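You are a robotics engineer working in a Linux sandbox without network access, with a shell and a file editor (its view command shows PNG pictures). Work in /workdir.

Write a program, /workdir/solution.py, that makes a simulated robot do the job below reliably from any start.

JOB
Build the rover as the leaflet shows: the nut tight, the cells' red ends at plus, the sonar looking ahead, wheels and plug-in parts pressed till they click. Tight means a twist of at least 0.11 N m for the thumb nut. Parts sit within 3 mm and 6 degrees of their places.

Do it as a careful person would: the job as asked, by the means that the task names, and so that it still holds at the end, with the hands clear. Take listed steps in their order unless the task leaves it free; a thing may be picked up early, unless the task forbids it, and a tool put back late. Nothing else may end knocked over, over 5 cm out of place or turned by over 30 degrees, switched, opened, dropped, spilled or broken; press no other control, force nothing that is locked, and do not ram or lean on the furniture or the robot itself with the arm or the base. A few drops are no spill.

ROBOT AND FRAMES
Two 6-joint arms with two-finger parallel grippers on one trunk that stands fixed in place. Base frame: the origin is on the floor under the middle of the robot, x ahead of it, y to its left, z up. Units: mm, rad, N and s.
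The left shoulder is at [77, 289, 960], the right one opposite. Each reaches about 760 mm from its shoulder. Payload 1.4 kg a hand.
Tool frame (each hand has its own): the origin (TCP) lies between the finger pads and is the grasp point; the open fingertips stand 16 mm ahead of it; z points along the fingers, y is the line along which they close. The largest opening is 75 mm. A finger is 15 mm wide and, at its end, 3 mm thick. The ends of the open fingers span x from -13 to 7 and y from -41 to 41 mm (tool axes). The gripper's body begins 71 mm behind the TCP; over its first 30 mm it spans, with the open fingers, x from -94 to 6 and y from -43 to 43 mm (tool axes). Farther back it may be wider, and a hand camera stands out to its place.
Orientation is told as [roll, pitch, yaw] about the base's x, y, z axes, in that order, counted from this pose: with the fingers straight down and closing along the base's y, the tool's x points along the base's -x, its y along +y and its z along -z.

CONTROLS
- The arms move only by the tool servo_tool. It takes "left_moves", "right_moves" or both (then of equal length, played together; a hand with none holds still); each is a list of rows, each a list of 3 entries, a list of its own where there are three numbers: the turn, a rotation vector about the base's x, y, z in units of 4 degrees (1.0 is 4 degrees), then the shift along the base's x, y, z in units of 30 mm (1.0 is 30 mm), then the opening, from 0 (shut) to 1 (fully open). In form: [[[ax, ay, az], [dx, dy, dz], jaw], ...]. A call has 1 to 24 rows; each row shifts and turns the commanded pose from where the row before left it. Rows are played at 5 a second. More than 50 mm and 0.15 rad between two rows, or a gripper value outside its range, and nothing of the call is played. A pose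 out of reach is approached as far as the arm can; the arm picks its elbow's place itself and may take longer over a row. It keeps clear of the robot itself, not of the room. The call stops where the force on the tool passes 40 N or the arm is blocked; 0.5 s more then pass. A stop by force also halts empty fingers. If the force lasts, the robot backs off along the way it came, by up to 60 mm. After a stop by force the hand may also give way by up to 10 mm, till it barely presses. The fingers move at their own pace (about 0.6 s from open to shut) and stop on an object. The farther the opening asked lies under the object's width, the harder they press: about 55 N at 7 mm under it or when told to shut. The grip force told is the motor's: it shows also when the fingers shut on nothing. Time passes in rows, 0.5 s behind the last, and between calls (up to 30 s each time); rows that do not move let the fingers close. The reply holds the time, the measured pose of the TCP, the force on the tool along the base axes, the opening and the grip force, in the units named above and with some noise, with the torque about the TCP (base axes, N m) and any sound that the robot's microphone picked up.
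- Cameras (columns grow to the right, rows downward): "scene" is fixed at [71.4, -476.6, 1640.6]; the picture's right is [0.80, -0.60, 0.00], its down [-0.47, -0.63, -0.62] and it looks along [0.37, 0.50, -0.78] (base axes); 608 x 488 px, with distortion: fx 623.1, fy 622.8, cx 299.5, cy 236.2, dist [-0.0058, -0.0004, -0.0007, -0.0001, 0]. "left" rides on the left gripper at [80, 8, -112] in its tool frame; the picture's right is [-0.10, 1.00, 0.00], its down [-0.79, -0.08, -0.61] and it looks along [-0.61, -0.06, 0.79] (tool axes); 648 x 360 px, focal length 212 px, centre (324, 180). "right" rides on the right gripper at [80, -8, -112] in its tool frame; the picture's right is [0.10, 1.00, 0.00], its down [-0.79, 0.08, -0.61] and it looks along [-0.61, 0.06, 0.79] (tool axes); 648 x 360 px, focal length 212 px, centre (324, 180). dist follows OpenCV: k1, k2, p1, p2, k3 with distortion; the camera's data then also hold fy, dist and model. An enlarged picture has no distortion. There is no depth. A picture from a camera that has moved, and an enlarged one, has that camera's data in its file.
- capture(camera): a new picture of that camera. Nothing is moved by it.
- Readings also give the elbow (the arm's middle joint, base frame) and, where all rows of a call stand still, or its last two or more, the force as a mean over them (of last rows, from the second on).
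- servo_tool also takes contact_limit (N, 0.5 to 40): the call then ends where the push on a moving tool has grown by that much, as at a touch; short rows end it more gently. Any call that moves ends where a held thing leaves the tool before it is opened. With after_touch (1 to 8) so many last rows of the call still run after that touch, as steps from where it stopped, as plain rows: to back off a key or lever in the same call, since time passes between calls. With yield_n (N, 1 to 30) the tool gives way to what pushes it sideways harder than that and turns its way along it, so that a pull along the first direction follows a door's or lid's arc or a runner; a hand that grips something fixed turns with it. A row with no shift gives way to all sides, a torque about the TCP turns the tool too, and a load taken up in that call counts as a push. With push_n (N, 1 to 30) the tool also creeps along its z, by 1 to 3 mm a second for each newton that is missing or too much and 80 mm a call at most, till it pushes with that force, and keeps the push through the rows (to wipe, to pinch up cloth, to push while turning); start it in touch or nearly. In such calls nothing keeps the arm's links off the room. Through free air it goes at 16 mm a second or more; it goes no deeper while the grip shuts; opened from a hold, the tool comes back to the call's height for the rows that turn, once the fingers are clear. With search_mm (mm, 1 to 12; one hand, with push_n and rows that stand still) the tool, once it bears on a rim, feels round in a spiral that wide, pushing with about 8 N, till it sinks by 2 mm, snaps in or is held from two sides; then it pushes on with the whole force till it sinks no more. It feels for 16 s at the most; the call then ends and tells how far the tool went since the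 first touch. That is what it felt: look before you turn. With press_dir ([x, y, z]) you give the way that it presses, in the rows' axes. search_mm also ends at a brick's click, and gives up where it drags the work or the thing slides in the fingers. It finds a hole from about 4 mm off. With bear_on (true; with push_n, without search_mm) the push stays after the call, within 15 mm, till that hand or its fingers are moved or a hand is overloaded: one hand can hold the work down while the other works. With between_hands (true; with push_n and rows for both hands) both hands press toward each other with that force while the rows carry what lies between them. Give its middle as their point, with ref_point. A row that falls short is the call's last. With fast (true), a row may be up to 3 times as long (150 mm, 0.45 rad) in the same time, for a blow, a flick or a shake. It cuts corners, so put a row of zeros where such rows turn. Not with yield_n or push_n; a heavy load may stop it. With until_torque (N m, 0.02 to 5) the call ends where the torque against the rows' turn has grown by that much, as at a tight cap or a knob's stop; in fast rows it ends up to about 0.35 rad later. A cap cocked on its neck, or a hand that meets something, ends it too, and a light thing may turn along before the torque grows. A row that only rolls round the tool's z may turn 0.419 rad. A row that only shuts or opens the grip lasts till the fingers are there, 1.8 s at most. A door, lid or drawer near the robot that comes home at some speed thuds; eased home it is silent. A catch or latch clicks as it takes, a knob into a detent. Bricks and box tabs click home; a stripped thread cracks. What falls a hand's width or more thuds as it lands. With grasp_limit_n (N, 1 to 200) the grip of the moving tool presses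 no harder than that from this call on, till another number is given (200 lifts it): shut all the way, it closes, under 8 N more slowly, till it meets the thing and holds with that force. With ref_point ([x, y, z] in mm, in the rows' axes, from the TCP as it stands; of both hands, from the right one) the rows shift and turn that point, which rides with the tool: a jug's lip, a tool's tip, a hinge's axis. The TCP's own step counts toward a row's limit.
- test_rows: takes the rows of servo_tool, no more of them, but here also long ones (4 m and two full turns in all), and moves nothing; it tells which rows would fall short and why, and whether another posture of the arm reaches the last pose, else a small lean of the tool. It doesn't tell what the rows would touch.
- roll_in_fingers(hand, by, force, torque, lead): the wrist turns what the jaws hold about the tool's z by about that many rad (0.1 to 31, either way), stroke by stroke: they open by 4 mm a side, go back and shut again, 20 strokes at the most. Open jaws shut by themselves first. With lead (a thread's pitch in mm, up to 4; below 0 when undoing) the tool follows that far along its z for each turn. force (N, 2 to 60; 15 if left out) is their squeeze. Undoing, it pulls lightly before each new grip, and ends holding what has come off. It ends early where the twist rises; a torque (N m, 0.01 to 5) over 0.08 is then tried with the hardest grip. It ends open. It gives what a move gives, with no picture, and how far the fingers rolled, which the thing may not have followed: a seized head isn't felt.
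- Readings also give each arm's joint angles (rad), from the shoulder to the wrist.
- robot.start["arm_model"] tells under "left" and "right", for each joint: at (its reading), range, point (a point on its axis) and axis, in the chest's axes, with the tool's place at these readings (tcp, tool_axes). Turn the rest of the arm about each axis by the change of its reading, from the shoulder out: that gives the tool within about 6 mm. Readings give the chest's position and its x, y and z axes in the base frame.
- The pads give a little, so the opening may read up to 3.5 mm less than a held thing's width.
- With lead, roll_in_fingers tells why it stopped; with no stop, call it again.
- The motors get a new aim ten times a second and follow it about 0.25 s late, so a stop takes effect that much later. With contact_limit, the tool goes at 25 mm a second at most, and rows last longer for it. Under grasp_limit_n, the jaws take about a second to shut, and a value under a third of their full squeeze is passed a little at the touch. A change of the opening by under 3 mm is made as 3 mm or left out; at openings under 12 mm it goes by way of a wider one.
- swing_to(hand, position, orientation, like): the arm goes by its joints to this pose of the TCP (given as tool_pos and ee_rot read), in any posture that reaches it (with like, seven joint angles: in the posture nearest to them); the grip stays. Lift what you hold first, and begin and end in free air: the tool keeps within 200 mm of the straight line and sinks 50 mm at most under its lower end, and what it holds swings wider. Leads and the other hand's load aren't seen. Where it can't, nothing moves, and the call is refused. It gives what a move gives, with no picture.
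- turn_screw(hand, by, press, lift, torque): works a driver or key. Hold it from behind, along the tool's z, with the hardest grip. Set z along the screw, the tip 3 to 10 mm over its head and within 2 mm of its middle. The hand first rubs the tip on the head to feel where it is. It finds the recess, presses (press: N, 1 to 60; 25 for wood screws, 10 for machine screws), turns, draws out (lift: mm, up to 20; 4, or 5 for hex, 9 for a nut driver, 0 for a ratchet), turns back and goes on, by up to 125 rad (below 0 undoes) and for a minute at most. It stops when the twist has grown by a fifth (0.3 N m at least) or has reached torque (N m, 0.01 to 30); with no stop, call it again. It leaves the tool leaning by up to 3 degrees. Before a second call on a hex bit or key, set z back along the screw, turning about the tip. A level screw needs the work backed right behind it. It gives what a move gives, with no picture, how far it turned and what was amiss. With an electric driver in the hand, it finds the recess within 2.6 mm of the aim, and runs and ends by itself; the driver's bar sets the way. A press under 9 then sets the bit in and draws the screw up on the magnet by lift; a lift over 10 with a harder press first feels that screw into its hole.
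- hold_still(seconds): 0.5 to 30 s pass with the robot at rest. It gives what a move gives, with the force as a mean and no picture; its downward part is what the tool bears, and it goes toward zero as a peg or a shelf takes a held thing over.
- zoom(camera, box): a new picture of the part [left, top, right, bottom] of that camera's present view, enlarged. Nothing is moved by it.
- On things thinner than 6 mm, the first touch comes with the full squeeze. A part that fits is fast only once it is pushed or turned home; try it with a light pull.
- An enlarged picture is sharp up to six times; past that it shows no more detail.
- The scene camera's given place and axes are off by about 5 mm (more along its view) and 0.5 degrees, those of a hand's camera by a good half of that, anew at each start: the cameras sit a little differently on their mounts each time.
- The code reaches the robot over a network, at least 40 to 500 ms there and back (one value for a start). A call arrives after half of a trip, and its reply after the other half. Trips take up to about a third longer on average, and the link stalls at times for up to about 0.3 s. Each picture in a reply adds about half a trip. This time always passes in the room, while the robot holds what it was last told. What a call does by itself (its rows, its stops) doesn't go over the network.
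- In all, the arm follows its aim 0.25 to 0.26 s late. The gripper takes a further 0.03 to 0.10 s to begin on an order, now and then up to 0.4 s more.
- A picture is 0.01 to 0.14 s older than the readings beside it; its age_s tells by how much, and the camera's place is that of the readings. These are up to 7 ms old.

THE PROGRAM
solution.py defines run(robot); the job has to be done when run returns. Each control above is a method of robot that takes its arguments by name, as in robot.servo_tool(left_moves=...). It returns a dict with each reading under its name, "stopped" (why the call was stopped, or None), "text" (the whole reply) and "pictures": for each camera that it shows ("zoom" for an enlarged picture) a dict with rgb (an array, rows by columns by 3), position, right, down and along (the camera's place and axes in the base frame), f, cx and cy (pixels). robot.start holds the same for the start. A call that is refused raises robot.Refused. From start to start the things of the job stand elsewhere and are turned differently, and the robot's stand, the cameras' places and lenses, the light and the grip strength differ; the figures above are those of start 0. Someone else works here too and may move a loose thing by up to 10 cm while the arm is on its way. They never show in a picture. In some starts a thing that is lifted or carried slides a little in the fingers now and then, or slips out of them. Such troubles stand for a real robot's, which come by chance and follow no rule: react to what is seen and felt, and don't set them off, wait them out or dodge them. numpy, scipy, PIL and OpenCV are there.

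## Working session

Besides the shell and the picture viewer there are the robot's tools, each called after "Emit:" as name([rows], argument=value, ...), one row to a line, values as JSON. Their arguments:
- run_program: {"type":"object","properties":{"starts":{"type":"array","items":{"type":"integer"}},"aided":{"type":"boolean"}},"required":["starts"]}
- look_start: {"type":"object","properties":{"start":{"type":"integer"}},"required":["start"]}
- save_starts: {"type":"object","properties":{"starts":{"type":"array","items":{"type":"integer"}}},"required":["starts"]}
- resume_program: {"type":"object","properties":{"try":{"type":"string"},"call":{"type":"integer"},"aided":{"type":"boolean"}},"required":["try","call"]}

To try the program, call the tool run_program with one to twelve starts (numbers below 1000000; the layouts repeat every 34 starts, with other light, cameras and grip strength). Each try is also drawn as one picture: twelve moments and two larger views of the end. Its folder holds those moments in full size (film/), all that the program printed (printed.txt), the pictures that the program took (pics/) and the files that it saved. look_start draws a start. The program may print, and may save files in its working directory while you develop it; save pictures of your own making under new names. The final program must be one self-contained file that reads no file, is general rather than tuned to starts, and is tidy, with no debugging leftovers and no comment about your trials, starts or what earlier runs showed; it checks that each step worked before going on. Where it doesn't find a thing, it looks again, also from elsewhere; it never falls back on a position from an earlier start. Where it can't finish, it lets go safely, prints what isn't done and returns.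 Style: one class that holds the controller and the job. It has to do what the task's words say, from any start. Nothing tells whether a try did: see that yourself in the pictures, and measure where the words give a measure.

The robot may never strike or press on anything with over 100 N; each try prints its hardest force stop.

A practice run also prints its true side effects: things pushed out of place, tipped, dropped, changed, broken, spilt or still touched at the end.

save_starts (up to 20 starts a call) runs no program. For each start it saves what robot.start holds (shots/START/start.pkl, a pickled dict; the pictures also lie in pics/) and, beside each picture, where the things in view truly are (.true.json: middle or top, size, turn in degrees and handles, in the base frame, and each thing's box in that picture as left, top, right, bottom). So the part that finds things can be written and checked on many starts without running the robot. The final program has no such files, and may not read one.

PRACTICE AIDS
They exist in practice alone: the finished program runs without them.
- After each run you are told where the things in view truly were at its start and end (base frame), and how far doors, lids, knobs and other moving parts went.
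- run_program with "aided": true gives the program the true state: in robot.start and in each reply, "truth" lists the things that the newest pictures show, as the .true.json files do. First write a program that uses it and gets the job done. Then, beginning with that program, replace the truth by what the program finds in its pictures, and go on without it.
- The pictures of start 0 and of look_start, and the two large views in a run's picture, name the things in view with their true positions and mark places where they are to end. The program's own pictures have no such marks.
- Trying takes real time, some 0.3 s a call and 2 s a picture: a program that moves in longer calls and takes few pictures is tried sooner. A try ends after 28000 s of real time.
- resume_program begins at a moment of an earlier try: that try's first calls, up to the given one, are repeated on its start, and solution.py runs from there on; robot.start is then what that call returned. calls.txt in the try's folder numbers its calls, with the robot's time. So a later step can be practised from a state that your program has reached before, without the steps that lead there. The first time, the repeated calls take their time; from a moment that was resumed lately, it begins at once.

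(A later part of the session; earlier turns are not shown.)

```bash
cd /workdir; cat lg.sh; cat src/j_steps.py
```

```text
#!/bin/bash
# lg.sh RUN from to : condensed log
awk -v a=${2:-0} -v b=${3:-99999} '($1=="CK" && $3>=a && $3<=b) || ($1!="CK" && $1>=a && $1<=b)' /workdir/runs/$1*/log.txt | grep -v " load \| trim \| floor " | awk '/ miss /{m=$0;n++;next} {if(m!=""){print m" (x"n")";m="";n=0} print}' | sed 's/  */ /g; s/\[ /[/g' | cut -c1-130

    # ------------------------------------------------------------ work for two hands

    def bracing(self, arm, points, obstacles, force):
        """Tool poses for shut fingers to press down with a force at one of the points, with their costs, best first."""
        turns = np.array(list(itertools.product(range(0, 360, 20), (0, 15, 30, 45, 55, 65), range(0, 360, 30))))
        axes = Rotation.from_euler("ZYZ", turns, degrees=True).as_matrix() @ DOWN
        tips = np.array([frame(point, a) for point in points for a in axes])
        costs = self.costs(arm, frame(12 * Z) @ tips @ frame(-TIP), 0, obstacles) + 3 * (1 + tips[:, 2, 2])
        best = np.argsort(costs)[:min(400, np.isfinite(costs).sum())]
        tools = tips[best] @ frame(-TIP)
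        most = self.strength(arm, solve(arm, tools)[0], tips[best, :3, 3], -Z)[0]
        costs = costs[best] + np.maximum(0, force - most) / 2 + self.whim(len(best))
        return tools[np.argsort(costs)], np.sort(costs)

    def fingertips_on(self, part, point, force):
        """The arm, and its tool's pose, that best presses on a point of a part with shut fingers."""
        options = [(arm, *self.bracing(arm, [point], self.obstacles(), force)) for arm in self.arms]
        options = [(costs[0], arm, tools[0]) for arm, tools, costs in options if len(tools)]
        if not options:
            raise Setback(f"there is no room to press on the {part.kind.name}")
        _, arm, tool = min(options, key=lambda option: option[0])
        arm.opening = 5.0
        return arm, tool

    def plan_strokes(self, nut):
        """The arm that turns the nut, its poses on the chassis through a stroke, and the other arm's pose."""
        obstacles, best = self.obstacles(nut), (np.inf, None)
        ring = np.array([nut.seat @ frame((0, 0, -2), turn(Z, -a) @ DOWN) @ frame(-TIP) for a in range(0, 720, 10)])
        for arm in self.arms:
            other, costs = self.partner(arm), self.costs(arm, self.chassis @ ring, 36, obstacles)
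            braces, brace_costs = self.bracing(other, carry(self.chassis, [(-20, MIDDLE, DECK), (0, FRONT, DECK + 6)]), obstacles, 18)
            angles = solve(arm, self.chassis @ ring)[0]
            rooms = np.array([clearance(other, solve(other, braces)[0], arm, at[None]) for at in angles[:36]] * 2)
            for first, count in itertools.product(range(36), (7, 10, 13, 16)):
                stroke = np.s_[first:first + count]
                room = rooms[stroke].min(axis=0)
                total = costs[stroke].max() + brace_costs + np.where(room > 25, np.maximum(0, 70 - room) / 15, np.inf) + 24 / count
                if len(total) and total.min() < best[0]:
                    best = total.min(), (arm, ring[stroke], braces[total.argmin()])
                    self.facts = arm.side, count, round(total.min(), 1), round(room[total.argmin()])
        if best[1] is None:
            raise Setback("there is no room to turn the nut")
        return best[1]

    def hold_down(self, arm, goal):
        """Press the chassis on the table with shut fingers."""
        arm.opening, point = 0.0, carry(goal, TIP)
        self.travel(arm, solve(arm, shifted(goal, 35 * Z))[0], 2)
        self.settle(arm, shifted(goal, 10 * Z), 3, 5)
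        self.glide(arm, shifted(goal, -8 * Z), 4, 1)
        self.push(arm, point, np.linspace(0, -min(15, 0.7 * self.loaded(arm, point, -Z).lasting) * Z, 7))

    def twist(self, arm):
        """The torque with which a hand turns clockwise, the friction of its wrist included."""
        return self.reading[arm.side + "_moment"][2]

    def nut_is_down(self, arm, nut):
        """Whether the nut may have reached its seat."""
        seen = self.see_seated(self.sight_chassis(arm, self.pose_of(nut)[:3, 3], 5, 2, 110), nut)
        return not seen.seated or nut.proud < 0.3

    def stroke(self, arm, poses, firm):
        """Take the nut at the first of the poses and turn it through the others; gives the highest twist.

        A light grip slips before the thread can come to harm. A firm one goes in small steps, and ends once the nut is tight.
        """
        if np.greater(apart(self.tool(arm), self.chassis @ poses[0]), (9, 15)).any():
            self.lift(arm, 25)
            self.route(arm, solve(arm, shifted(self.chassis @ poses[0], 25 * Z))[0], 2)
        self.settle(arm, self.chassis @ poses[0], 1.5, 1.5)
        self.grip(arm, 0, grasp_limit_n=200 if firm else 10)
        shift = gap(self.chassis @ poses[0], self.tool(arm))[:3] * (1, 1, 0) - 2 * Z
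        path, twist = solve(arm, np.array([shifted(self.chassis @ pose, shift) for pose in poses]))[0], 0
        for done in range(1, len(path)) if firm else [len(path) - 1]:
            self.follow(arm, path[done if firm else 1:done + 1], 1)
            twist = max(twist, self.twist(arm))
            if twist > TIGHT:
                break
        self.tell("twist", firm, done, round(twist, 2), self.width(arm), self.heard)
        self.grip(arm, 38)
        self.swing(arm, self.motors(arm))
        self.follow(arm, solve(arm, np.array([shifted(self.chassis @ pose, 2 * Z) for pose in poses[:done][::-1]]))[0], 2)
        return twist

    def tighten(self, nut):
        """Run the nut down and tighten it with one hand, while the other keeps the chassis from turning along."""
        arm, poses, brace = self.plan_strokes(nut)
        other, twist, stiff = self.partner(arm), 0, 0
        self.hold_down(other, brace)
        arm.opening = 38.0
        self.route(arm, solve(arm, shifted(self.chassis @ poses[0], 25 * Z))[0], 2)
        for _ in range(360 // len(poses)):
            firm = self.nut_is_down(arm, nut) or twist > 0.1
            twist = self.stroke(arm, poses, firm)
            stiff += firm and twist > 0.17
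            if tight := stiff > 2 or (firm and twist > TIGHT):
                break
        self.lift(arm, 45)
        self.relax(other)
        self.lift(other, 45)
        self.inspect(nut, self.sight_chassis(arm, self.pose_of(nut)[:3, 3], 5, 2, 110))
        nut.fast = tight and nut.proud < 1
        if not nut.fast:
            raise Setback("the nut is not tight")

    def together(self, paths):
        """Follow a path of true joint angles with each arm at the same time."""
        commands = [np.array(self.commands(arm, path)) for arm, path in zip(self.arms, paths)]
        rows = np.arange(max(map(len, commands)))
        self.send([(arm, angles[np.minimum(rows, len(angles) - 1)]) for arm, angles in zip(self.arms, commands)], 2)

    def plan_squeeze(self, wheels):
        """For each arm, the wheel on its side and the tool's pose in that wheel's frame from which it pushes hardest."""
        obstacles, grips = self.obstacles(*wheels), []
        poses = np.array([frame(-5 * lean[:, 2], lean @ turn(Y, tilt) @ turn(Z, spin) @ DOWN) @ frame(-TIP)
                          for lean in (turn(X, a) for a in range(-30, 31, 10)) for tilt in range(30, 60, 5) for spin in (0, 180)])
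        for arm, wheel in zip(self.arms, sorted(wheels, key=lambda wheel: -self.pose_of(wheel)[1, 3])):
            pose = self.pose_of(wheel) @ frame(wheel.proud * X)
            costs = np.maximum(*(self.costs(arm, pose @ frame(mm * X) @ poses, 54, obstacles) for mm in (0, 22)))
            if np.isinf(costs.min()):
                raise Setback("there is no room to press the wheels")
            most, lasting = self.strength(arm, solve(arm, pose @ poses)[0], pose[:3, 3], -pose[:3, 0])
            costs -= np.minimum(40, most) / 4 + lasting / 20 + self.whim(len(costs))
            grips.append((arm, wheel, poses[costs.argmin()]))
        return grips

    def see_wheels(self, wheels):
        self.loosen_chassis(3, 2)
        for wheel in wheels:
            wheel.fast = False
            self.inspect(wheel, self.view_seat(wheel, 0))

    def grip_wheels(self, grips):
        """Bring the hands to the wheels from outside, and shut them; gives whether each has got hold of one."""
        def beside(wheel, hold, mm, up=0):
            return shifted(self.pose_of(wheel) @ frame((wheel.proud + mm) * X) @ hold, up * Z)

        self.route(self.arms[1], self.arms[1].home, 0)
        for arm, wheel, hold in grips:
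            arm.opening = 58.0
            self.route(arm, solve(arm, beside(wheel, hold, 26, 40))[0], 3)
            self.settle(arm, beside(wheel, hold, 22), 2, 2)
            self.see_chassis(self.photo(arm, self.pose_of(wheel)[:3, 3], 170), 4, 1)
            self.glide(arm, beside(wheel, hold, 0, 1), 5)
            self.settle(arm, beside(wheel, hold, 0), 1.5, 2)
        for arm in self.arms:
            arm.opening = 0.0
        self.send([(arm, []) for arm in self.arms], 6, grasp_limit_n=200)
        self.tell("gripped", [self.width(arm) for arm in self.arms])
        return all(abs(self.width(arm) - 42) < 2.5 for arm in self.arms)

    def wheel_pushes(self, grips):
        return [self.loaded(arm, self.pose_of(wheel)[:3, 3], -self.pose_of(wheel)[:3, 0]) for arm, wheel, _ in grips]

    def pull_wheels(self, grips):
        """Pull lightly on both wheels; gives whether they hold. One that comes off stays in its hand.

        A wheel does not click the wrong way round, so it is then taken to face the other way, unless it was not pressed enough.
        """
        def span():
            return apart(*(self.tool(arm) for arm in self.arms))[0]

        before, pops = span(), self.heard.count("pop")
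        self.bear(self.wheel_pushes(grips), 0, -10)
        self.relax(*self.arms)
        self.tell("pulled", round(span() - before, 1))
        if span() < before + 7:
            return True
        self.sight_chassis(self.arms[0], carry(self.chassis, AXLE * Y), 12, 3, 200)
        outs = [(inverse(self.pose_of(wheel)) @ self.tool(arm) @ inverse(hold))[0, 3] for arm, wheel, hold in grips]
        arm, wheel, hold = grips[np.argmax(outs)]
        wrong_way = self.heard.count("pop") == pops and (self.tries or not wheel.ends_told)
        wheel.taken = wheel.held = inverse(hold) @ frame(axes=turn(Z, 180 if wrong_way else 0))
        arm.load, wheel.seat, wheel.width, wheel.has_clicked = wheel, None, self.width(arm), False
        return False

    def squeeze_wheels(self, wheels):
        """Take a wheel in each hand and press till both have clicked, each hand holding against the other."""
        self.see_wheels(wheels)
        grips, clicked_before, fast = self.plan_squeeze(wheels), any(wheel.has_clicked for wheel in wheels), False
        outward = [self.pose_of(wheel)[:3, 0] for _, wheel, _ in grips]

        def clicks():
            return clicked_before + self.heard.count("snap") - self.heard.count("pop")

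        if self.grip_wheels(grips):
            self.bear_till(lambda: clicks() > 1, self.wheel_pushes(grips), WHEEL.push)
            for _ in range(2):
                self.relax(*self.arms)
            fast = clicks() > 1 or self.pull_wheels(grips)
            for wheel in wheels:
                wheel.has_clicked = wheel.seat is not None and (fast or clicks() > 0)
        for arm in self.arms:
            arm.opening = 0.0 if arm.load else 58.0
        self.send([(arm, []) for arm in self.arms], 4)
        self.together([self.straight(arm, shifted(self.tool(arm), 25 * way + 10 * Z), 6) for arm, way in zip(self.arms, outward)])
        for arm in self.arms:
            self.lift(arm, 50)
        if not fast:
            raise Setback("a wheel is not pressed home")
        self.see_wheels(wheels)
        for wheel in wheels:
            wheel.fast = True

    def press_home(self, part):
        """Press a part that stands proud of its seat with the fingertips."""
        self.inspect(part)
        top = self.pose_of(part)[:3, 3] + part.kind.size[2] / 2 * Z
        arm, tool = self.fingertips_on(part, top, 1.35 * part.kind.push)
        tool = inverse(self.chassis) @ tool
        self.travel(arm, solve(arm, shifted(self.chassis @ tool, 30 * Z))[0], 3)
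        self.sight_chassis(arm, top)
        self.settle(arm, shifted(self.chassis @ tool, (4 + max(0, part.proud)) * Z), 1, 2)
        self.sweep(arm, SHOULDER, 9, -Z)
        self.press(arm, top, part.kind)
        self.relax(arm)
        self.lift(arm, 45)
        if not self.clicked():
            self.inspect(part, self.sight_chassis(arm, top))
            if part.proud > 1.5 or (part.kind.push and not part.has_clicked):
                self.unseat(part, shifted(self.pose_of(part), 2 * Z), "does not go home")
        part.fast = part.has_clicked = True
```

```bash
cd /workdir; cat runs/069_start12/printed.txt | cut -c1-200 | head -60; ./lg.sh 069_start12 1200 1700 | cut -c1-190 | head -120
```

```text
Setback (find the parts): the chassis is nowhere to be seen.
Setback (find the parts): the chassis is nowhere to be seen.
Setback (bring the chassis within reach): the thumb nut is not where it was.
Setback (press the wheels home): a wheel is not pressed home.
Setback (press the wheels home): stopped in row 18 (right hand): the arm was blocked; the commanded pose is now the measured one.
Setback (press the wheels home): stopped in row 18 (right hand): the arm was blocked; the commanded pose is now the measured one.
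Setback (press the wheels home): stopped in row 16 (right hand): the arm was blocked; the commanded pose is now the measured one.
Setback (press the wheels home): stopped in row 18 (right hand): the arm was blocked; the commanded pose is now the measured one.
Setback (press the wheels home): stopped in row 18 (right hand): the arm was blocked; the commanded pose is now the measured one.
Setback (press the wheels home): stopped in row 18 (right hand): the arm was blocked; the commanded pose is now the measured one.
Not done: press the wheels home, and what follows that in the leaflet.
1209.4 part wheel 0.84 477 [2.1 2.4 0.2 -0.2 0.1 0.2] sw 0.11
1216.3 part wheel 0.78 483 [-0.5 0.1 0.1 0.1 -0.1 0. ] sw 0.05
1219.3 grip 43.0 42.2 [-0.1 0. -0.3 -0. -0.5 -0. ]
1238.2 miss [-8.9 3.7 5.1 -0.1 0.2 0.1] (x4)
1245.6 stood 0.93 [0. -0.4 0.9 0.3 -0. -0.2]
1260.4 miss [-7.5 2. 0.6 -1.1 1.7 1.5] (x7)
1260.4 force [0.52 3.48 5.4 ] [415.97 135.42]
1283.1 miss [10.6 -0.2 1. -0.6 3.6 -0.7] (x8)
1283.1 force [-2.76 1.04 0.02] [416.27 135.26]
1289.8 inspect wheel 0.95 360 [-1.6 -0.1 -0.1 -0.2 0.3 -0.2] loose [-1.6 -0.1 -0.2] sw 0.11 d 189
CK 639 1290 mount the wheel
1289.8 plan wheel left SEAT [0. 0.] 43.0
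1301.2 part wheel 0.78 493 [-2.5 0.6 -0.2 -0.1 0. 0.4] sw 0.09
1308.5 part wheel 0.76 495 [-0.1 0.5 0.9 0.2 -0.1 -0. ] sw 0.04
1311.4 grip 43.0 42.2 [0.3 0. -0.5 -0. -0.2 0. ]
1328.5 miss [8.6 -4.4 3.8 -0.6 -0.1 -0. ] (x5)
1335.9 stood 0.94 [-0.6 -0.4 2.7 -0.9 0.1 -0.2]
1361.6 miss [5.6 -5.2 0.7 -1.8 -1.7 0.3] (x10)
1361.6 force [-1.64 -2.59 4.51] [418.16 136.69]
1389.0 miss [-1. 1.4 1.7 -3.2 -3.8 -0.8] (x9)
1389.0 force [-1.57 0.04 0.13] [418.17 137.97]
1418.8 miss [-1. 0.4 1.7 -6. -8.8 3.7] (x10)
1418.8 force [1.58 -1.38 -0.26] [418.8 137.11]
1447.1 miss [-1.1 2.4 2.2 -8.1 -11.4 -0. ] (x10)
1447.1 force [-1.77 0.32 -0.37] [419.16 138.02]
1460.0 miss [9.1 -3.3 5.2 -0.3 0.3 -0.2] (x4)
1467.3 stood 0.93 [-0.4 -0.3 1.5 -0.9 -0.1 0.1]
1482.6 miss [3.4 -1.8 0.3 -1.3 -0.1 -1.9] (x7)
1482.6 force [-0.39 -2.06 2.31] [418.26 137.74]
1503.5 miss [-9.7 -0.3 1. -1.6 1. 0.3] (x7)
1503.5 force [2.05 -1.84 -0.94] [418.62 138.41]
1510.3 inspect wheel 0.94 363 [2. -0.5 -0.1 -0. -0.3 0.1] loose [2. -0.5 -0.2] sw 0.08 d 182
CK 787 1510 press the wheels home
1515.1 inspect wheel 0.62 217 [-1.6 0. -0.1 -0. -0.3 -0.3] loose [-1.7 0.2 -2. ] sw -0.02 d 204
1520.8 inspect wheel 0.64 218 [2.1 -0.5 -0.1 0. 0.2 -0.1] loose [2.1 -0.7 -1.8] sw 0.10 d 170
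1565.5 gripped [42.6, 41.9]
1570.3 bear 14 13 [12, 11]
1575.0 bear 18 13 [12, 14]
1579.6 heard snap
1579.6 bear 22 13 [12, 12]
1579.6 cramped
1588.3 bear -10 -10 [3, 5]
1590.6 pulled 36.1
1600.4 setback a wheel is not pressed home
1600.4 recover
1628.1 part wheel 0.96 532 [0.3 0. 2.7 0.2 -0. 0.2] sw 0.04
CK 848 1642 bring the chassis within reach
1641.5 station [420. 130.] -89.99999999999993 []
CK 863 1669 mount the wheel
1669.2 plan wheel left SEAT [6. 6.] 43.0
1674.5 part wheel 0.94 498 [-0.8 -0.2 -2.4 -0. 0. -0. ] sw 0.09
1677.3 part wheel 0.94 508 [-0.2 0.3 -0.1 0.3 -0.1 -0.1] sw 0.02
1680.2 grip 43.0 42.2 [0.5 0. 0.8 -0. 0.2 0. ]
```

```bash
cd /workdir; cat src/i_handle.py
```

```text
    # ------------------------------------------------------------ taking and putting

    def see_part(self, pic, part, mm, degrees):
        """Look for a part that lies within so many mm and degrees of where it was last seen, or failing that nearby."""
        flat, others = part.floor is not None, self.scenery(pic, part)

        def sought(floor, mm, degrees):
            guess = laid_flat(part.kind, part.pose, self.table() + floor) if flat else part.pose
            seen = self.match(pic, part.kind.shape, guess, others, (mm, mm, 0.8 if flat else 2),
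                              (0.5, 0.5, degrees) if flat else degrees, seek=2.5 * mm,
                              turns=10 * np.arange(-(degrees // 8), degrees // 8 + 1))
            seen.floor = floor
            return seen

        seen = sought(part.floor, mm, degrees)
        by_board = flat and grown(self.board.astype(np.uint8), 30)[cells_of(part.pose[:3, 3])]
        for floor in dict.fromkeys([part.floor] + [0.0, BOARD] * bool(by_board)):
            if seen.score < 0.7 and (moved := sought(floor, 12, 24)).score > max(seen.score + 0.12, part.kind.likeness):
                seen = moved
        self.tell("part", part, pic, seen, part.pose)
        if seen.score > 0.75 * part.kind.likeness:
            part.pose, part.floor = seen.pose, seen.floor
        return seen.score > 0.75 * part.kind.likeness

    def see_load(self, pic):
        """Find how the part sits between the fingers: as it was taken, unless a slide fits clearly better.

        The picture tells little of a shift along the line of sight, so a slide is taken to be mostly downward.
        """
        part, across = pic.arm.load, pic.tool[:3, 1]
        pose = pic.tool @ part.taken

        def sought(way, mm, degrees):
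            side = unit(np.cross(across, way))
            return self.match(pic, part.kind.shape, pose, self.scenery(pic, part), mm, (1, degrees, 1),
                              np.c_[side, across, np.cross(side, across)], seek=2 * max(mm))

        seen = sought(pose[:3, 3] - pic.pose[:3, 3], (0.8, 0.4, 0.25), 2)
        if seen.mark < 0.8 and (slid := sought(Z, (1.3, 0.4, 4), 10)).mark > max(seen.mark + 0.12, part.kind.likeness):
            seen, part.taken = slid, inverse(pic.tool) @ slid.pose
            self.tell("slid", round(slid.score, 2), np.round(gap(pose, slid.pose) * (1, 1, 1, 57, 57, 57), 1))
        self.tell("load", part, pic, seen)
        part.held = inverse(pic.tool) @ seen.pose if seen.score > 0.8 * part.kind.likeness else part.taken

    def eye_load(self, arm):
        self.check_load(arm)
        self.see_load(self.photo(arm, carry(self.tool(arm), arm.load.held[:3, 3]), 50 + arm.load.kind.size.max()))
        arm.load.taken = arm.load.held

    def take(self, part, move):
        arm, hold, kind = move.arm, move.hold, part.kind
        part.pose, arm.opening = frame(part.pose[:3, 3], move.start[:3, :3]), min(FULL_OPENING, hold.width + 12)

        def above(mm):
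            return shifted(part.pose @ hold.pose, mm * Z)

        self.travel(arm, solve(arm, above(30))[0], 3)
        if not self.see_part(self.photo(arm, part.pose[:3, 3], 90), part, 4, 8):
            self.lose(part, "is not where it was")
        if np.greater(apart(part.pose, move.start), (14, 15)).any():
            raise Setback(f"the {kind.name} has been moved")
        self.settle(arm, above(kind.depth + 4 + (kind.shape.corners @ upward(part.pose)).max()), 2.5, 6)
        self.settle(arm, above(0))
        if self.see_part(self.photo(arm, part.pose[:3, 3], 70), part, 1.5, 2):
            self.settle(arm, above(0))
        held = inverse(self.tool(arm)) @ part.pose
        across = held[:3, :3] @ hold.pose[:3, 1]
        part.taken = part.held = nudged(held, np.r_[-held[1, 3] * Y, np.cross(across, Y)])
        self.grip(arm, 0, grasp_limit_n=200)
        self.tell("grip", part, hold.width, self.width(arm), gap(inverse(hold.pose), part.held))
        if not -4.5 < self.width(arm) - hold.width < 1.5:
            self.let_go(arm, hold.width + 12)
            self.lose(part, "was missed by the fingers")
        arm.load, part.width = part, self.width(arm)
        self.lift(arm, 40, 2)
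        self.eye_load(arm)

    def let_go(self, arm, opening):
        self.grip(arm, opening)
        arm.load = None
        self.lift(arm, 45)

    def lose(self, part, how):
        self.parts.remove(part)
        self.lost_at = self.pose_of(part)[:3, 3]
        if part.kind is WHEEL:
            self.lost_wheel = self.pose_of(part)
        raise Setback(f"the {part.kind.name} {how}")

    def check_load(self, arm):
        if self.width(arm) < arm.load.width - 4:
            part, arm.load = arm.load, None
            part.pose = self.tool(arm) @ part.held
            self.lose(part, "slipped out of the fingers")

    def put_down(self, part, move):
        arm = move.arm
        self.travel(arm, solve(arm, shifted(move.goal @ inverse(part.held), 25 * Z))[0], 3)
        self.eye_load(arm)
        goal = move.goal @ inverse(part.held)
        self.settle(arm, shifted(goal, 4 * Z), 3, 3)
        self.glide(arm, shifted(goal, -3 * Z), 2)
        self.push(arm, move.goal[:3, 3], [-Z, -2 * Z])
        self.relax(arm)
        part.pose, part.floor = move.goal, 0.0
        self.let_go(arm, part.width + 11)
        if not self.see_part(self.photo(arm, part.pose[:3, 3], 80), part, 3, 8):
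            self.lose(part, "is not where it was put")

    def set_aside(self, arm):
        """Put a load down on the table much as it is held; from a little higher if the fingers reach too far under it."""
        part = arm.load
        obstacles, pose = self.obstacles(part), self.tool(arm) @ part.held
        poses, spot_costs = resting_poses(part.kind, upward(pose), self.free_spots(part, obstacles))
        for mm in (0, 3, 6, 10):
            goals = frame(mm * Z) @ poses.reshape(-1, 4, 4)
            costs = spot_costs.ravel() + self.costs(arm, goals @ inverse(part.held), part.width + 8, obstacles)
            if np.isfinite(costs.min()):
                return self.put_down(part, SimpleNamespace(arm=arm, goal=goals[costs.argmin()]))
        raise Setback(f"there is no room to put the {part.kind.name} down")

    def draw_near(self, part):
        """Slide a part that cannot be taken where it lies to a handier place, under the tips of the shut fingers."""
        height = (part.kind.shape.corners @ upward(part.pose)).max() * Z
        arm, tool = self.fingertips_on(part, part.pose[:3, 3] + height, 8)
        self.travel(arm, solve(arm, shifted(tool, 25 * Z))[0], 3)
        if not self.see_part(self.photo(arm, part.pose[:3, 3], 90), part, 4, 8):
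            self.lose(part, "is not where it was")
        top, ways = part.pose[:3, 3] + height, np.array([turn(Z, degrees)[0] for degrees in range(0, 360, 15)])
        lanes = top + np.linspace(20, 70, 6)[:, None, None] * ways
        crowding = grown(self.heights(part) - np.float32(self.table()), part.kind.size.max() / 2)[cells_of(lanes)]
        costs = (np.abs(np.linalg.norm((lanes[-1] - arm.root)[:, :2], axis=1) - 380) + 3 * np.minimum(crowding, 15).sum(axis=0)
                 + 100 * ~self.bare[cells_of(lanes[-1])])
        way = 70 * ways[costs.argmin()]
        self.tell("slide", part.kind.name, arm.side, top.round(), way.round(), tool[:3, 2])
        self.settle(arm, shifted(tool, top - carry(tool, TIP) + 4 * Z), 2, 2)
        self.sweep(arm, SHOULDER, 7, -Z)
        commands = np.array(self.commands(arm, self.straight(arm, shifted(self.tool(arm), way), 5)))
        self.send([(arm, commands + self.pushing(arm, self.joints(arm), top, -4 * Z))], 2)
        self.relax(arm)
        self.lift(arm, 30, 2)
        part.pose = shifted(part.pose, way)
        if not self.see_part(self.photo(arm, part.pose[:3, 3], 120), part, 8, 16):
            self.lose(part, "is not where it was slid")

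    def sight_load(self, arm, seat):
        """By how much the load misses a pose in the chassis's frame."""
        self.check_load(arm)
        self.see_load(self.sight_chassis(arm, carry(self.chassis, seat[:3, 3]), span=110))
        miss = gap(seat, inverse(self.chassis) @ self.tool(arm) @ arm.load.held)
        self.tell("miss", arm.load, miss)
        return miss

    def line_up(self, arm, pose, ways, mm, along, **options):
        """Hold the load at a pose in the chassis's frame, by sight."""
        def measure():
            return np.kron(np.eye(2), self.chassis[:3, :3]) @ self.sight_load(arm, pose)

        return self.trim(arm, measure, arm.load.held[:3, 3], ways, mm, along, **options)

    def approach(self, arm, pose, ways, mm, along):
        self.glide(arm, shifted(self.chassis @ pose @ inverse(arm.load.held), 3 * Z), 6, 1)
        return self.line_up(arm, pose, ways, mm, along)

    def lower_in(self, arm, mouth):
        """Line the load up over the mouth of its seat, let it down by the shoulder alone, and wiggle it in."""
        point = carry(self.chassis, mouth[:3, 3])
        down = self.arc(arm, SHOULDER, point, -Z)
        if self.approach(arm, shifted(mouth, -4 * down @ self.chassis[:3, :3]), [down], 0.6, 2.2):
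            self.sweep(arm, SHOULDER, 9, -Z)
            circle = [2 * turn(Z, degrees)[0] - 3 * Z for degrees in range(0, 600, 60)]
            self.push(arm, point, [-1.5 * Z, -3 * Z, *circle, -4 * Z])

    def stand_wheel(self, arm):
        """Let the wheel stand free on the table, which is at its shaft's level, and take it again just as it stands."""
        wheel, level = arm.load, WHEEL.seats[0][2, 3]
        self.grip(arm, wheel.width + 5)
        self.grip(arm, 0)
        self.check_load(arm)
        pic = self.sight_chassis(arm, carry(self.tool(arm), wheel.held[:3, 3]), span=110)
        guess = pic.tool @ wheel.held
        guess[2, 3] = self.chassis[2, 3] + level
        seen = self.match(pic, WHEEL.shape, guess, self.scenery(pic, wheel), (2, 2, 0.2), 2, seek=6)
        self.tell("stood", round(seen.score, 2), np.round(gap(pic.tool @ wheel.held, seen.pose) * (1, 1, 1, 57, 57, 57), 1))
        if seen.score > WHEEL.likeness:
            wheel.taken = wheel.held = inverse(pic.tool) @ seen.pose

    def slide_on(self, arm, seat):
        """Stand a wheel on the table before its shaft, line it up by the wrist, and sweep it on by the arm's first joint."""
        inward, axes = way_in(WHEEL, seat), self.chassis[:3, :3]
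        mouth, side = shifted(seat, -WHEEL.travel * inward), np.cross(Z, inward)
        point = carry(self.chassis, mouth[:3, 3])
        down, across = self.arc(arm, SHOULDER, point, -Z), self.arc(arm, HEADING, point, axes @ inward)
        start, headway = shifted(mouth, 0.7 * inward + 0.1 * Z - 10 * across @ axes), across @ axes @ inward
        self.sight_load(arm, mouth)
        for aims in ((0, 0, 0.8, -0.8), (0, 0.6, -0.6, 1.3, -1.3)):
            self.approach(arm, shifted(start, -4 * down @ axes), [down, across], 1.2, 2.5)
            self.sweep(arm, SHOULDER, self.sight_load(arm, mouth)[2] + 3, -Z)
            self.stand_wheel(arm)
            for aim in aims:
                self.line_up(arm, shifted(start, aim * side), [across], 0.3, 7, tries=6, wrist_only=True)
                miss = self.sight_load(arm, mouth)[:3]
                for _ in range(3):
                    if miss @ inward < -0.5:
                        self.sweep(arm, HEADING, 4 - miss @ inward / headway, across)
                    else:
                        self.push(arm, point, [axes @ (1.5 * inward + np.cos(a) * side + np.sin(a) * Z) for a in range(10)] + [axes @ inward])
                    miss = self.sight_load(arm, mouth)[:3]
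                    if miss @ inward > 1.4:
                        self.glide(arm, shifted(self.tool(arm), (12.5 - miss @ inward) * axes @ inward), 2)
                        miss = self.sight_load(arm, mouth)[:3]
                    if miss @ inward > 1.4 or (miss @ inward > -1 and np.linalg.norm(np.cross(miss, inward)) > 1.5):
                        break
                self.tell("force", self.force(arm), self.chassis[:2, 3])
                if miss @ inward > WHEEL.bite and np.linalg.norm(np.cross(miss, inward)) < 2.5:
                    return
                self.relax(arm)
                self.sweep(arm, HEADING, 9 + max(0, miss @ inward) / headway, -across)
        raise Setback("the wheel does not go on")

    def enter(self, arm, seat):
        """Bring the load into the mouth of its seat. Where it lands beside that, draw back and aim anew.

        Later aims differ mostly along the line of sight, in which the part's place in the fingers is least sure.
        """
        kind, drift, level = arm.load.kind, np.zeros(3), X + Y
        mouth = shifted(seat, kind.travel * Z)
        self.sight_load(arm, mouth)
        sight = unit((mouth[:3, 3] - (inverse(self.chassis) @ self.tool(arm) @ self.mount(arm))[:3, 3]) * level)
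        for mm in (0, 0, 0.9, -0.9, 1.6, -1.6, 0.5, -0.5):
            self.lower_in(arm, shifted(mouth, mm * sight + drift))
            miss = self.sight_load(arm, mouth)[:3]
            self.tell("force", self.force(arm), self.chassis[:2, 3])
            if self.clicked() or (-miss[2] > kind.bite and np.linalg.norm(miss[:2]) < 2.5):
                return
            drift = (0.5 * drift - 0.3 * np.clip(miss - mm * sight, -2, 2) + self.random.normal(0, 0.25, 3)) * level
            self.relax(arm)
            self.glide(arm, shifted(self.tool(arm), 8 * Z), 4, 0)
        raise Setback(f"the {kind.name} does not go in")

    def push(self, arm, point, forces):
        """Add forces to the push at a point, one for each row."""
        self.send([(arm, self.command(arm) + self.pushing(arm, self.joints(arm), point, np.array(forces)))], 1)

    def bear(self, pushes, start, peak):
        """Raise the force of each push from start to a peak, and ease it off to one that can be kept up; gives that.

        At the peak the hands sway, so that a part which is jammed against a wall of its seat comes free.
        """
        end = min(peak, *(push.lasting for push in pushes))
        rise, fall = np.linspace(start, peak, int(abs(peak - start) / 4) + 2)[1:], np.linspace(peak, end, 4)[1:] if end < peak else []
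        forces, sways = np.r_[rise, [peak] * len(SWAYS), fall], np.pad(SWAYS, ((len(rise), len(fall)), (0, 0)))
        self.send([(push.arm, push.base + np.clip(forces[:, None] * (push.per_newton + sways @ push.sway), -LEADS, LEADS))
                   for push in pushes])
        self.tell("bear", peak, end, [round(np.linalg.norm(self.force(push.arm))) for push in pushes])
        return end

    def bear_till(self, done, pushes, usual):
        """Push harder step by step till it is done; at most twice the usual force, if the arms can."""
        force, most = 4, min(2 * usual, *(push.most for push in pushes))
        with contextlib.suppress(Cramped):
            for peak in (*range(usual // 2, most, 4), most, most):
                if not done():
                    force = self.bear(pushes, force, peak)

    def loaded(self, arm, point, way):
        """What it takes for a hand to push at a point. If that is downward, it can also sway sideways and twist."""
        angles = self.joints(arm)
        most, lasting = self.strength(arm, angles, point, way)
        return SimpleNamespace(arm=arm, base=self.motors(arm), per_newton=self.pushing(arm, angles, point, way), most=most,
                               lasting=lasting, sway=-way[2] * jacobian(arm, angles, point)[[0, 1, 5]] / STIFFNESS)

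    def press(self, arm, point, kind):
        """Push a part down at a point, till it clicks if it is one that does."""
        self.push(arm, point, [-2 * Z, -4 * Z])
        if kind.push:
            self.bear_till(self.clicked, [self.loaded(arm, point, -Z)], kind.push)

    def relax(self, *arms):
        """Take the push off the hands, leaving them where they are."""
        self.send([(arm, np.linspace(self.command(arm), self.motors(arm), 7)[1:]) for arm in arms], 1)

    def seat(self, part, move):
        """Put the load in its seat, and press it home unless it is one that takes both hands."""
        arm, kind = move.arm, part.kind
        seat = inverse(move.chassis) @ move.goal
        inward = way_in(kind, seat)
        above = shifted(seat, 14 * Z - (kind.travel + 5) * inward + (kind is WHEEL) * (16 * Z - 4 * inward))
        self.travel(arm, solve(arm, self.chassis @ above @ inverse(part.held))[0], 3)
        (self.slide_on if kind is WHEEL else self.enter)(arm, seat)
        home, part.seat = self.chassis @ seat, min(kind.seats, key=lambda listed: apart(listed, seat)[0])
        if kind not in (NUT, WHEEL):
            self.glide(arm, shifted(home @ inverse(part.held), -2 * Z), 3, 1)
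            self.press(arm, home[:3, 3], kind)
        self.relax(arm)
        self.let_go(arm, part.width + 8)
        self.loosen_chassis(1, 0.5)
        part.fast = part.has_clicked = self.clicked() and kind.push > 0
        if not part.fast:
            self.inspect(part, self.sight_chassis(arm, home[:3, 3]))
            part.fast = kind in (MOTOR, CLAMP) and part.proud < 1.5

    def see_seated(self, pic, part):
        """Look for a part in its seat, and note how far it stands proud of that."""
        kind, inward = part.kind, way_in(part.kind, part.seat)
        proud = 0 if part.fast else 4 if kind in (NUT, WHEEL) else 2
        seen = self.match(pic, kind.shape, self.chassis @ shifted(part.seat, -proud * inward), self.scenery(pic, part),
                          0.7 + (proud + 1) * np.abs(inward), 2.5, self.chassis[:3, :3], seek=3 + proud)
        miss = gap(part.seat, inverse(self.chassis) @ seen.pose)
        self.tell("inspect", part, pic, seen, miss)
        part.proud, seen.shown = -miss[:3] @ inward, seen.score > 0.8 * kind.likeness
        seen.seated = seen.shown and np.linalg.norm(np.cross(miss[:3], inward)) < 3.5 and -2.5 < part.proud < kind.travel - 1.5
        return seen

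    def inspect(self, part, pic=None):
        """Make sure that a part is in its seat, looking from up to three sides."""
        for pic in (pic, None, None):
            seen = self.see_seated(pic or self.view_seat(part), part)
            if seen.seated:
                return
        if not seen.shown:
            self.lose(part, "is not in its seat")
        self.unseat(part, seen.pose, "is beside its seat")

    def view_seat(self, part, slant=0.7):
        """A picture of a part's seat from above, slanting to some side."""
        place, best = self.pose_of(part)[:3, 3], Z + slant * unit(self.random.normal(size=3) * (1, 1, 0))
        return self.sight_chassis(self.look_from(place, 170, 350, lambda ways: ways @ best), place, 5, 2)

    def unseat(self, part, pose, how):
        part.pose, part.floor, part.seat, part.fast, part.has_clicked = pose, None, None, False, False
        raise Setback(f"the {part.kind.name} {how}")

    def tell(self, *args):
        pass
```

```bash
cd /workdir; cat src/f_motion.py
```

```text
# ---------------------------------------------------------------- the controller and the job

STIFFNESS = np.array([80e3, 80e3, 80e3, 10e3, 10e3, 10e3])
FRICTION = np.array([[-0.004, -0.025, -0.011, -0.008, -0.010, -0.007], [0.004, 0.020, 0.008, 0.008, 0.010, 0.008]])
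LEADS = np.array([0.175, 0.175, 0.175, 0.48, 0.48, 0.48])
JERKS = np.array([0.003, 0.003, 0.006, 0.002, 0.0013, 0.002])
JOINT_CHOICES = np.array(list(itertools.product((0, 1), repeat=6))[1:])
HEADING, SHOULDER, WRIST = 0, 1, np.arange(6) > 2
SLACK = np.array([-0.0025, -0.0005, -0.0005, -0.0008, -0.0015, -0.0007])
SAG = np.array([0, 0.025, 0.025, 0.011, 0.009, 0])
CHASSIS_SLOTS = np.s_[60:64]
FOLDED = np.array([0.0, -0.1, 1.75, 1.25, 0.0, 0.0])
# Row by row, the sideways force (N) and the twist (N mm) that go with each newton of a downward push.
SWAYS = np.array([(size * np.cos(k), size * np.sin(k), 8 * np.sin(0.7 * k))
                  for k, size in enumerate((0, 0.07, 0.13, 0.13, 0.13, 0.13, 0.13, 0.13, 0.09, 0.05))] + [(0, 0, 0)])
FULL_OPENING = 75.0
TIGHT = 0.24


class Setback(Exception):
    """A step that did not work and may be tried again."""


class Cramped(Setback):
    """A move that was not begun, as the robot itself is in its way."""


@dataclasses.dataclass(eq=False)
class Part:
    """A part with its pose on the table, its seat on the chassis, or its pose and width between the fingers.

    floor is how high over the table it rests, or None if it does not lie flat on a known level.
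    """

    kind: SimpleNamespace
    pose: np.ndarray
    floor: float = None
    seat: np.ndarray = None
    fast: bool = False
    has_clicked: bool = False
    proud: float = 0.0
    ends_told: bool = False
    held: np.ndarray = None
    taken: np.ndarray = None
    width: float = 0.0


class RoverBuilder:
    """Builds the rover with two soft arms, steering by the cameras on the hands."""

    def __init__(self, robot):
        self.robot, self.reading, self.heard = robot, dict(robot.start), ""
        self.arms = [arm_geometry(robot.start, side) for side in ("left", "right")]
        for k, (arm, side) in enumerate(zip(self.arms, ("left", "right"))):
            arm.side, arm.as_read = side, arm_geometry(robot.start, side)
            arm.joint_slots, arm.mount_slots, arm.base_slots = (np.s_[30 * k + a:30 * k + b] for a, b in ((0, 18), (18, 24), (24, 30)))
            arm.aim, arm.opening, arm.load, arm.trend = read_tool(robot.start, side), FULL_OPENING, None, np.zeros(6)
            arm.lens = picture(robot.start["pictures"][side])
            arm.mount, arm.table_tint = inverse(arm.aim) @ arm.lens.pose, None
            arm.home = FOLDED + (np.sign(arm.root[1]) * 0.75, 0, 0, 0, 0, 0)
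        # What is learnt on the way: the errors of each arm's joints, camera and base, then where the chassis lies.
        self.adopt(np.r_[np.tile(np.r_[np.zeros(6), SLACK, SAG, np.zeros(10), -0.013, 0], 2), 500, 0, 740, 0])
        doubts = np.r_[[0.012] * 3, [0.05] * 3, [0.001] * 6, 0.6 * SAG, [3] * 3, [0.005] * 3, [5] * 3, 0.005, 0.007, 0]
        causes = np.diag(np.r_[doubts, doubts, 100, 100, 20, 1])
        # A wrist that is out of true shows less at the fingertips than its lever would have it.
        causes[[24, 54], [3, 33]] = 250 * doubts[3]
        self.doubt = causes @ causes.T
        self.chassis, self.parts, self.lost_at, self.lost_wheel = np.eye(4), [], None, np.eye(4)
        self.random = np.random.default_rng(0)
        self.ready, self.bearable, self.tries = False, -1.0, 0
        self.ground = np.where(MAP_PLACES[..., 0] > 480, 300, 100).astype(np.float32)
        self.frames = np.zeros(MAP_SHAPE, np.float32)
        self.bare, self.wood, self.board, self.kept_clear = np.zeros((4, *MAP_SHAPE), bool)

    # ------------------------------------------------------------ where the hands are

    def adopt(self, learnt):
        self.learnt = learnt
        for arm in self.arms:
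            arm.base = nudged(frame(arm.root), learnt[arm.base_slots]) @ frame(-arm.root)

    def motors(self, arm):
        return arm.zero + arm.signs * np.array(self.reading[arm.side + "_joint angles"])[JOINTS]

    def command(self, arm):
        return solve(arm.as_read, arm.aim)[0]

    def bend(self, arm, angles, trend):
        return bends(arm, angles, trend) @ self.learnt[arm.joint_slots]

    def joints(self, arm):
        """The true joint angles."""
        motors = self.motors(arm)
        return motors + self.bend(arm, motors, arm.trend)

    def tool(self, arm):
        return links(arm, self.joints(arm))[0]

    def mount(self, arm):
        return nudged(arm.mount, self.learnt[arm.mount_slots])

    def width(self, arm):
        return self.reading[arm.side + "_width"]

    def force(self, arm):
        return np.array(self.reading.get(arm.side + "_mean force", self.reading[arm.side + "_wrist_force"]))

    def table(self):
        return self.learnt[CHASSIS_SLOTS][2]

    def feasible(self, arm, tools):
        """The true joint angles for tool poses, and how many rad they keep from the joints' ends, full stretch and the platform.

        The pose as it truly is has to be within the arm's range as well as the pose as it is read.
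        """
        angles = solve(arm, tools)[0]
        both = np.array([angles - self.learnt[arm.joint_slots][:6], solve(arm.as_read, tools)[0]])
        room = np.minimum(both - arm.limits[:, 0], arm.limits[:, 1] - both).min(axis=-1)
        room = np.minimum(room, both[..., 2] - 0.25).min(axis=0)
        near = (room > -0.1) & (tools[..., 0, 3] < PLATFORM[0] + 330)
        room[near] = np.minimum(room[near], (off_platform(arm.as_read, both[:, near]).min(axis=0) - 18) / 100)
        return angles, room

    # ------------------------------------------------------------ moving

    def note(self, reply):
        self.reading = reply
        self.heard += str(reply.get("heard", ""))

    def clicked(self):
        """Whether something has snapped home in this step, and nothing has popped out since."""
        return self.heard.rfind("snap") > self.heard.rfind("pop")

    def nears_robot(self, arm, commands):
        """Whether a series of commands closes in on the platform or the other arm."""
        other = self.partner(arm)
        gaps = np.minimum(off_platform(arm.as_read, commands),
                          clearance(arm.as_read, commands, other.as_read, np.array([self.motors(other), self.command(other)])))
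        return gaps.min() < min(22, gaps[0] - 1)

    def send(self, commands, still=0, **options):
        """Play equally long lists of joint commands, given as (arm, list) pairs, and then rows that stand still."""
        rows, cramped = [], False
        for arm, angles in commands:
            allowed = np.clip(np.reshape(angles, (-1, 6)), arm.limits[:, 0] + 0.03, arm.limits[:, 1] - 0.03)
            allowed[:, 2] = np.maximum(allowed[:, 2], 0.15)
            aims = [arm.aim, *links(arm.as_read, allowed)[0]]
            rows.append([gap(a, b) for a, b in zip(aims, aims[1:])] + [np.zeros(6)] * still)
            cramped = cramped or self.nears_robot(arm, np.vstack([self.command(arm), allowed]))
        steps = np.array(rows)
        sizes = np.maximum(np.linalg.norm(steps[..., :3], axis=-1) / 48, np.linalg.norm(steps[..., 3:], axis=-1) / 0.145)
        cuts = np.maximum(1, np.ceil(sizes.max(axis=0))).astype(int)
        steps = np.repeat(steps / cuts[:, None], cuts, axis=1)
        for first in range(0, steps.shape[1], 24):
            parts = list(zip((arm for arm, _ in commands), steps[:, first:first + 24]))
            moves = {arm.side + "_moves": [[(s[3:] / np.radians(4)).tolist(), (s[:3] / 30).tolist(), arm.opening / FULL_OPENING]
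                                           for s in part] for arm, part in parts}
            # A row that falls short would leave the commanded pose unknown.
            if cramped and "fall short" in self.robot.test_rows(**moves)["text"]:
                self.tell("cramped")
                raise Cramped("the arm would come too near the robot itself")
            for arm, part in parts:
                arm.aim = functools.reduce(nudged, part, arm.aim)
            self.note(self.robot.servo_tool(**moves, **options))
            if self.reading["stopped"]:
                self.halted([arm for arm, _ in commands], self.reading["stopped"])

    def halted(self, arms, reason):
        """After a stop: let go of whatever is part of the rover, and get clear of it."""
        fixed = [arm for arm in self.arms if arm.opening < self.width(arm) - 3 and (not arm.load or arm.load.seat is not None)]
        for arm in fixed:
            arm.opening, arm.load = min(FULL_OPENING, self.width(arm) + 12), None
        if fixed:
            self.note(self.robot.servo_tool(**{arm.side + "_moves": [[[0, 0, 0], [0, 0, 0], arm.opening / FULL_OPENING]] * 4
                                               for arm in fixed}))
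        for arm in arms:
            self.free(arm)
        raise Setback(reason)

    def free(self, arm):
        """After a call that leaves the commanded pose unknown: rise into free air and command a known one."""
        for _ in range(4):
            low = read_tool(self.reading, arm.side)[2, 3]
            rise = [[[0, 0, 0], [0, 0, 0.5], arm.opening / FULL_OPENING]] * 4
            self.note(self.robot.servo_tool(**{arm.side + "_moves": rise}))
            if read_tool(self.reading, arm.side)[2, 3] > low + 30:
                break
        arm.aim = read_tool(self.reading, arm.side)
        self.swing(arm, self.motors(arm))

    def swing(self, arm, motors):
        """Command joint angles outright. Rows only add to the commanded pose, which so drifts over time."""
        aim = links(arm.as_read, motors)[0]
        orientation = Rotation.from_matrix(aim[:3, :3] @ DOWN).as_euler("xyz")
        try:
            self.note(self.robot.swing_to(hand=arm.side, position=aim[:3, 3].tolist(), orientation=orientation.tolist(),
                                          like=list(self.reading[arm.side + "_joint angles"])))
            arm.aim = aim
        except self.robot.Refused:
            pass

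    def eased(self, arm):
        """The command that holds the arm where it is, with no heavy joint about to slip."""
        motors = self.motors(arm)
        return np.clip(self.command(arm), *motors + FRICTION * (2, 0.6, 0.6, 0.8, 2, 2))

    def commands(self, arm, path):
        """Commands that take the joints along a path of true angles, leading each by what its friction needs.

        The first of them only takes up the friction, so that the joints set off together.
        """
        here, command, result = self.joints(arm), self.eased(arm), []
        for angles in path:
            moving = np.abs(angles - here) > 0.0003
            arm.trend = np.where(moving, np.sign(angles - here), arm.trend)
            for at in [angles] if result else [here, angles]:
                lead = np.where(arm.trend > 0, FRICTION[1], FRICTION[0]) - self.bend(arm, at - self.learnt[arm.joint_slots][:6], arm.trend)
                command = np.where(moving, at + lead, command)
                result.append(command)
            here = np.where(moving, angles, here)
        return result

    def straight(self, arm, goal, step):
        """True joint angles along the straight way to a tool pose, at most step mm apart."""
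        start = self.tool(arm)
        way = gap(start, goal)
        n = int(max(np.linalg.norm(way[:3]) / step, np.linalg.norm(way[3:]) / 0.1)) + 1
        return solve(arm, np.array([nudged(start, way * (k + 1) / n) for k in range(n)]))[0]

    def follow(self, arm, path, still=2):
        self.send([(arm, self.commands(arm, path))], still)

    def glide(self, arm, goal, step=12, still=2):
        self.follow(arm, self.straight(arm, goal, step), still)

    def best_step(self, arm, point, miss, weights, choices):
        """The joint step against a miss at a point. The joints move in jerks, so only those that help are used."""
        effects = choices[:, None] * (weights @ jacobian(arm, self.joints(arm), point))
        normal = effects.transpose(0, 2, 1) @ effects + 80 * np.eye(6)
        steps = -np.linalg.solve(normal, (weights @ miss @ effects)[..., None])[..., 0]
        left = np.sum((weights @ miss + np.einsum("nij,nj->ni", effects, steps)) ** 2, axis=1)
        return steps[np.argmin(left + np.sum((effects * JERKS) ** 2, axis=(1, 2)) + 80 * np.sum(steps ** 2, axis=1))]

    def trim(self, arm, measure, point, ways, mm, along, tries=9, wrist_only=False):
        """Correct a miss at a point of the tool till it is within so many mm beside some ways, and along them.

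        The wrist's joints always take a run-up from the same side, so that their friction is the same each time.
        """
        weights, marks, boost = (6 if wrist_only else 32) * np.eye(6), np.full(6, np.nan), np.zeros(6)
        choices = JOINT_CHOICES[:7] if wrist_only else JOINT_CHOICES
        free = np.linalg.pinv(ways) @ ways
        weights[:3, :3] = np.eye(3) - (1 - min(0.6, mm / along)) * free
        for leeway in np.linspace(1, 2, tries):
            miss = measure() / leeway
            if np.linalg.norm(miss[:3]) > 40:
                self.halted([arm], "the arm does not follow its commands")
            if (np.linalg.norm([miss[:3] - free @ miss[:3], free @ miss[:3], miss[3:]], axis=1) < (mm, along, 0.035)).all():
                return True
            before, miss = self.joints(arm), miss * leeway
            step = self.best_step(arm, carry(self.tool(arm), point), miss, weights, choices)
            fine, wrist = np.abs(step).max() < 0.025, WRIST & (np.abs(step) > 0.0004)
            ends = self.commands(arm, [before + step + np.sign(step) * boost])
            rows = np.linspace(*ends, int(np.linalg.norm(miss[:3]) / 4) + 3)
            if fine:
                fresh = self.motors(arm) + step + FRICTION[1]
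                marks = np.where(wrist, np.where(np.isnan(marks), fresh, marks + step), marks)
                run_up = np.c_[[1, 1, 0.3, 0.1, 0]] * (FRICTION[0] - FRICTION[1] - 0.004 - np.maximum(step, 0))
                rows = np.where(wrist, marks + run_up, ends[0] + np.c_[[0, 0, 0.4, 0.8, 1]] * (ends[1] - ends[0]))
                arm.trend = np.where(wrist, 1.0, arm.trend)
            else:
                marks[:] = np.nan
            self.send([(arm, rows)], 1)
            self.tell("trim", fine, step, self.joints(arm) - before)
            boost = (boost + 0.003) * (~WRIST & (step != 0) & ((self.joints(arm) - before) * step < 0.25 * step ** 2))
        return False

    def settle(self, arm, goal, mm=1.5, along=2.0):
        """Come down to a tool pose by the arm's own readings."""
        if apart(self.tool(arm), goal)[0] > 10:
            self.glide(arm, shifted(goal, 2 * Z), 10)
        self.trim(arm, lambda: gap(goal @ frame(TIP), self.tool(arm) @ frame(TIP)), TIP, [Z], mm, along, 5)

    def arc(self, arm, joint, point, toward):
        """The way that a point goes when one joint alone moves it, which is the steadiest move of the arm."""
        way = unit(jacobian(arm, self.joints(arm), point)[:3, joint])
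        return way * np.sign(way @ toward)

    def sweep(self, arm, joint, mm, toward):
        """Move the tool so many mm by one joint alone."""
        angles = self.joints(arm)
        motion = jacobian(arm, angles, self.tool(arm)[:3, 3])[:3, joint]
        step = mm / np.linalg.norm(motion) * np.sign(motion @ toward)
        self.follow(arm, angles + np.linspace(0, step, 4)[1:, None] * np.eye(6)[joint])

    def grip(self, arm, opening, **options):
        still = 3 if abs(opening - self.width(arm)) < 15 and not options else 6
        arm.opening = float(np.clip(opening, 0, FULL_OPENING))
        self.send([(arm, [])], still, **options)

    def joint_path(self, arm, corners):
        """Joint angles through the corners, spaced so that each is one row from the last."""
        path = []
        for a, b in zip(corners, corners[1:]):
            tools = links(arm, np.linspace(a, b, 9))[0]
            mm, degrees = np.max([apart(p, q) for p, q in zip(tools, tools[1:])], axis=0) * 8
            path += list(np.linspace(a, b, int(max(mm / 40, degrees / 7.5)) + 2)[1:])

    def travel(self, arm, goal, still=2):
        """Go through free air to true joint angles, drawing the arm up and in as far as the things on the way need."""
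        other = self.partner(arm)
        if np.abs(self.joints(other) - other.home).max() > 0.15:
            self.route(other, other.home, 0)
        self.route(arm, goal, still)

    def partner(self, arm):
        return self.arms[arm is self.arms[0]]

    def route(self, arm, goal, still):
        start, heights, other = self.joints(arm), grown(self.heights(), 14), self.partner(arm)
        points = np.vstack(hand_points(max(arm.opening, self.width(arm))))
        if arm.load:
            points = np.vstack([points, carry(arm.load.held, arm.load.kind.shape.corners[::3])])

        def room(path):
            tools, joints, _ = links(arm, path)
            wrists = joints[:, 3:5] - 60 * Z
            return np.min([headroom(heights, tools, points), (wrists[..., 2] - heights[cells_of(wrists)]).min(axis=1),
                           clearance(arm, path, other, self.joints(other)[None]) - 12, off_platform(arm, path) - 12], axis=0)

        def climb(angles):
            """The postures that lead straight up to where there is room to go sideways, with a pause at the top."""
            steps, reach = self.feasible(arm, np.array([shifted(links(arm, angles)[0], mm * Z) for mm in range(0, 101, 20)]))
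            steps = (steps - steps[0] + angles)[np.logical_and.accumulate(np.r_[True, reach[1:] > 0])]
            top = int(np.argmax(np.minimum(room(steps), 20)))
            return steps[[*range(top + 1), *[top] * (top > 0)]]

        def drawn(angles, share):
            return angles + share * (FOLDED - angles) * (0, 1, 1, 1, share, 0)

        up, down = climb(start), climb(goal)[::-1]
        enough, best = min(20, room(np.array([up[-1], down[0]])).min() - 2), None
        for share in (0, 0.1, 0.2, 0.35, 0.5, 0.75, 1):
            path = self.joint_path(arm, [up[-1], *[drawn(up[-1], share), drawn(down[0], share)] * (share > 0), down[0]])
            rooms = room(np.vstack([path, (np.vstack([up[-1], path[:-1]]) + path) / 2]))
            mark = min(rooms.min() - enough, np.percentile(rooms, 40) - (20 if len(path) > 4 else enough))
            if best is None or mark > best[0]:
                best = mark, path
            if mark >= 0:
                break
        self.swing(arm, self.command(arm))
        self.follow(arm, np.vstack([up[1:], best[1], down]), still)
        if still and np.abs(self.command(arm) - self.motors(arm)).max() > 0.1:
            self.halted([arm], "the arm did not get where it was sent")

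    def lift(self, arm, mm, still=0):
        """Rise straight up, as far toward mm as the arm reaches; at full stretch, by the shoulder alone."""
        goals = np.array([shifted(self.tool(arm), height * Z) for height in np.linspace(mm, 0.5 * mm, 3)])
        reached = self.feasible(arm, goals)[1] > -0.02
        if reached.any():
            self.glide(arm, goals[reached.argmax()], 10, still)
        else:
            self.sweep(arm, SHOULDER, mm, Z)

    def pushing(self, arm, angles, point, force):
        """What to add to the commands for the hand to push with a force at a point."""
        return force @ jacobian(arm, angles, point)[:3] / STIFFNESS

    def strength(self, arm, angles, points, way):
        """For postures, the hardest push at a point that can be given for a moment, and the hardest that can be kept up.

        The robot takes itself for blocked where a joint lags too far, or where the tool still does at the end of a call.
        """
        tools, joints, axes = links(arm, angles)
        per_newton = np.cross(axes, points[..., None, :] - joints) @ way / STIFFNESS
        leads = np.arange(1, 44)[:, None] * per_newton[..., None, :]
        aims = links(arm, angles[..., None, :] + leads)[0]
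        brief = (np.abs(leads) < LEADS).all(axis=-1) & (self.feasible(arm, aims)[1] > 0.02)
        lasting = brief & (np.linalg.norm(aims[..., :3, 3] - tools[..., None, :3, 3], axis=-1) < 90)
        return np.logical_and.accumulate([brief, lasting], axis=-1).sum(axis=-1)

    def heights(self, *without):
        """A map of how high things stand."""
        heights = self.ground + np.float32(self.table())
        stamp(heights, CHASSIS, self.chassis)
        for part in self.parts:
            if part not in without and not any(arm.load is part for arm in self.arms):
                stamp(heights, part.kind.shape, self.pose_of(part))
        return heights

    def pose_of(self, part):
        return part.pose if part.seat is None else self.chassis @ part.seat
```

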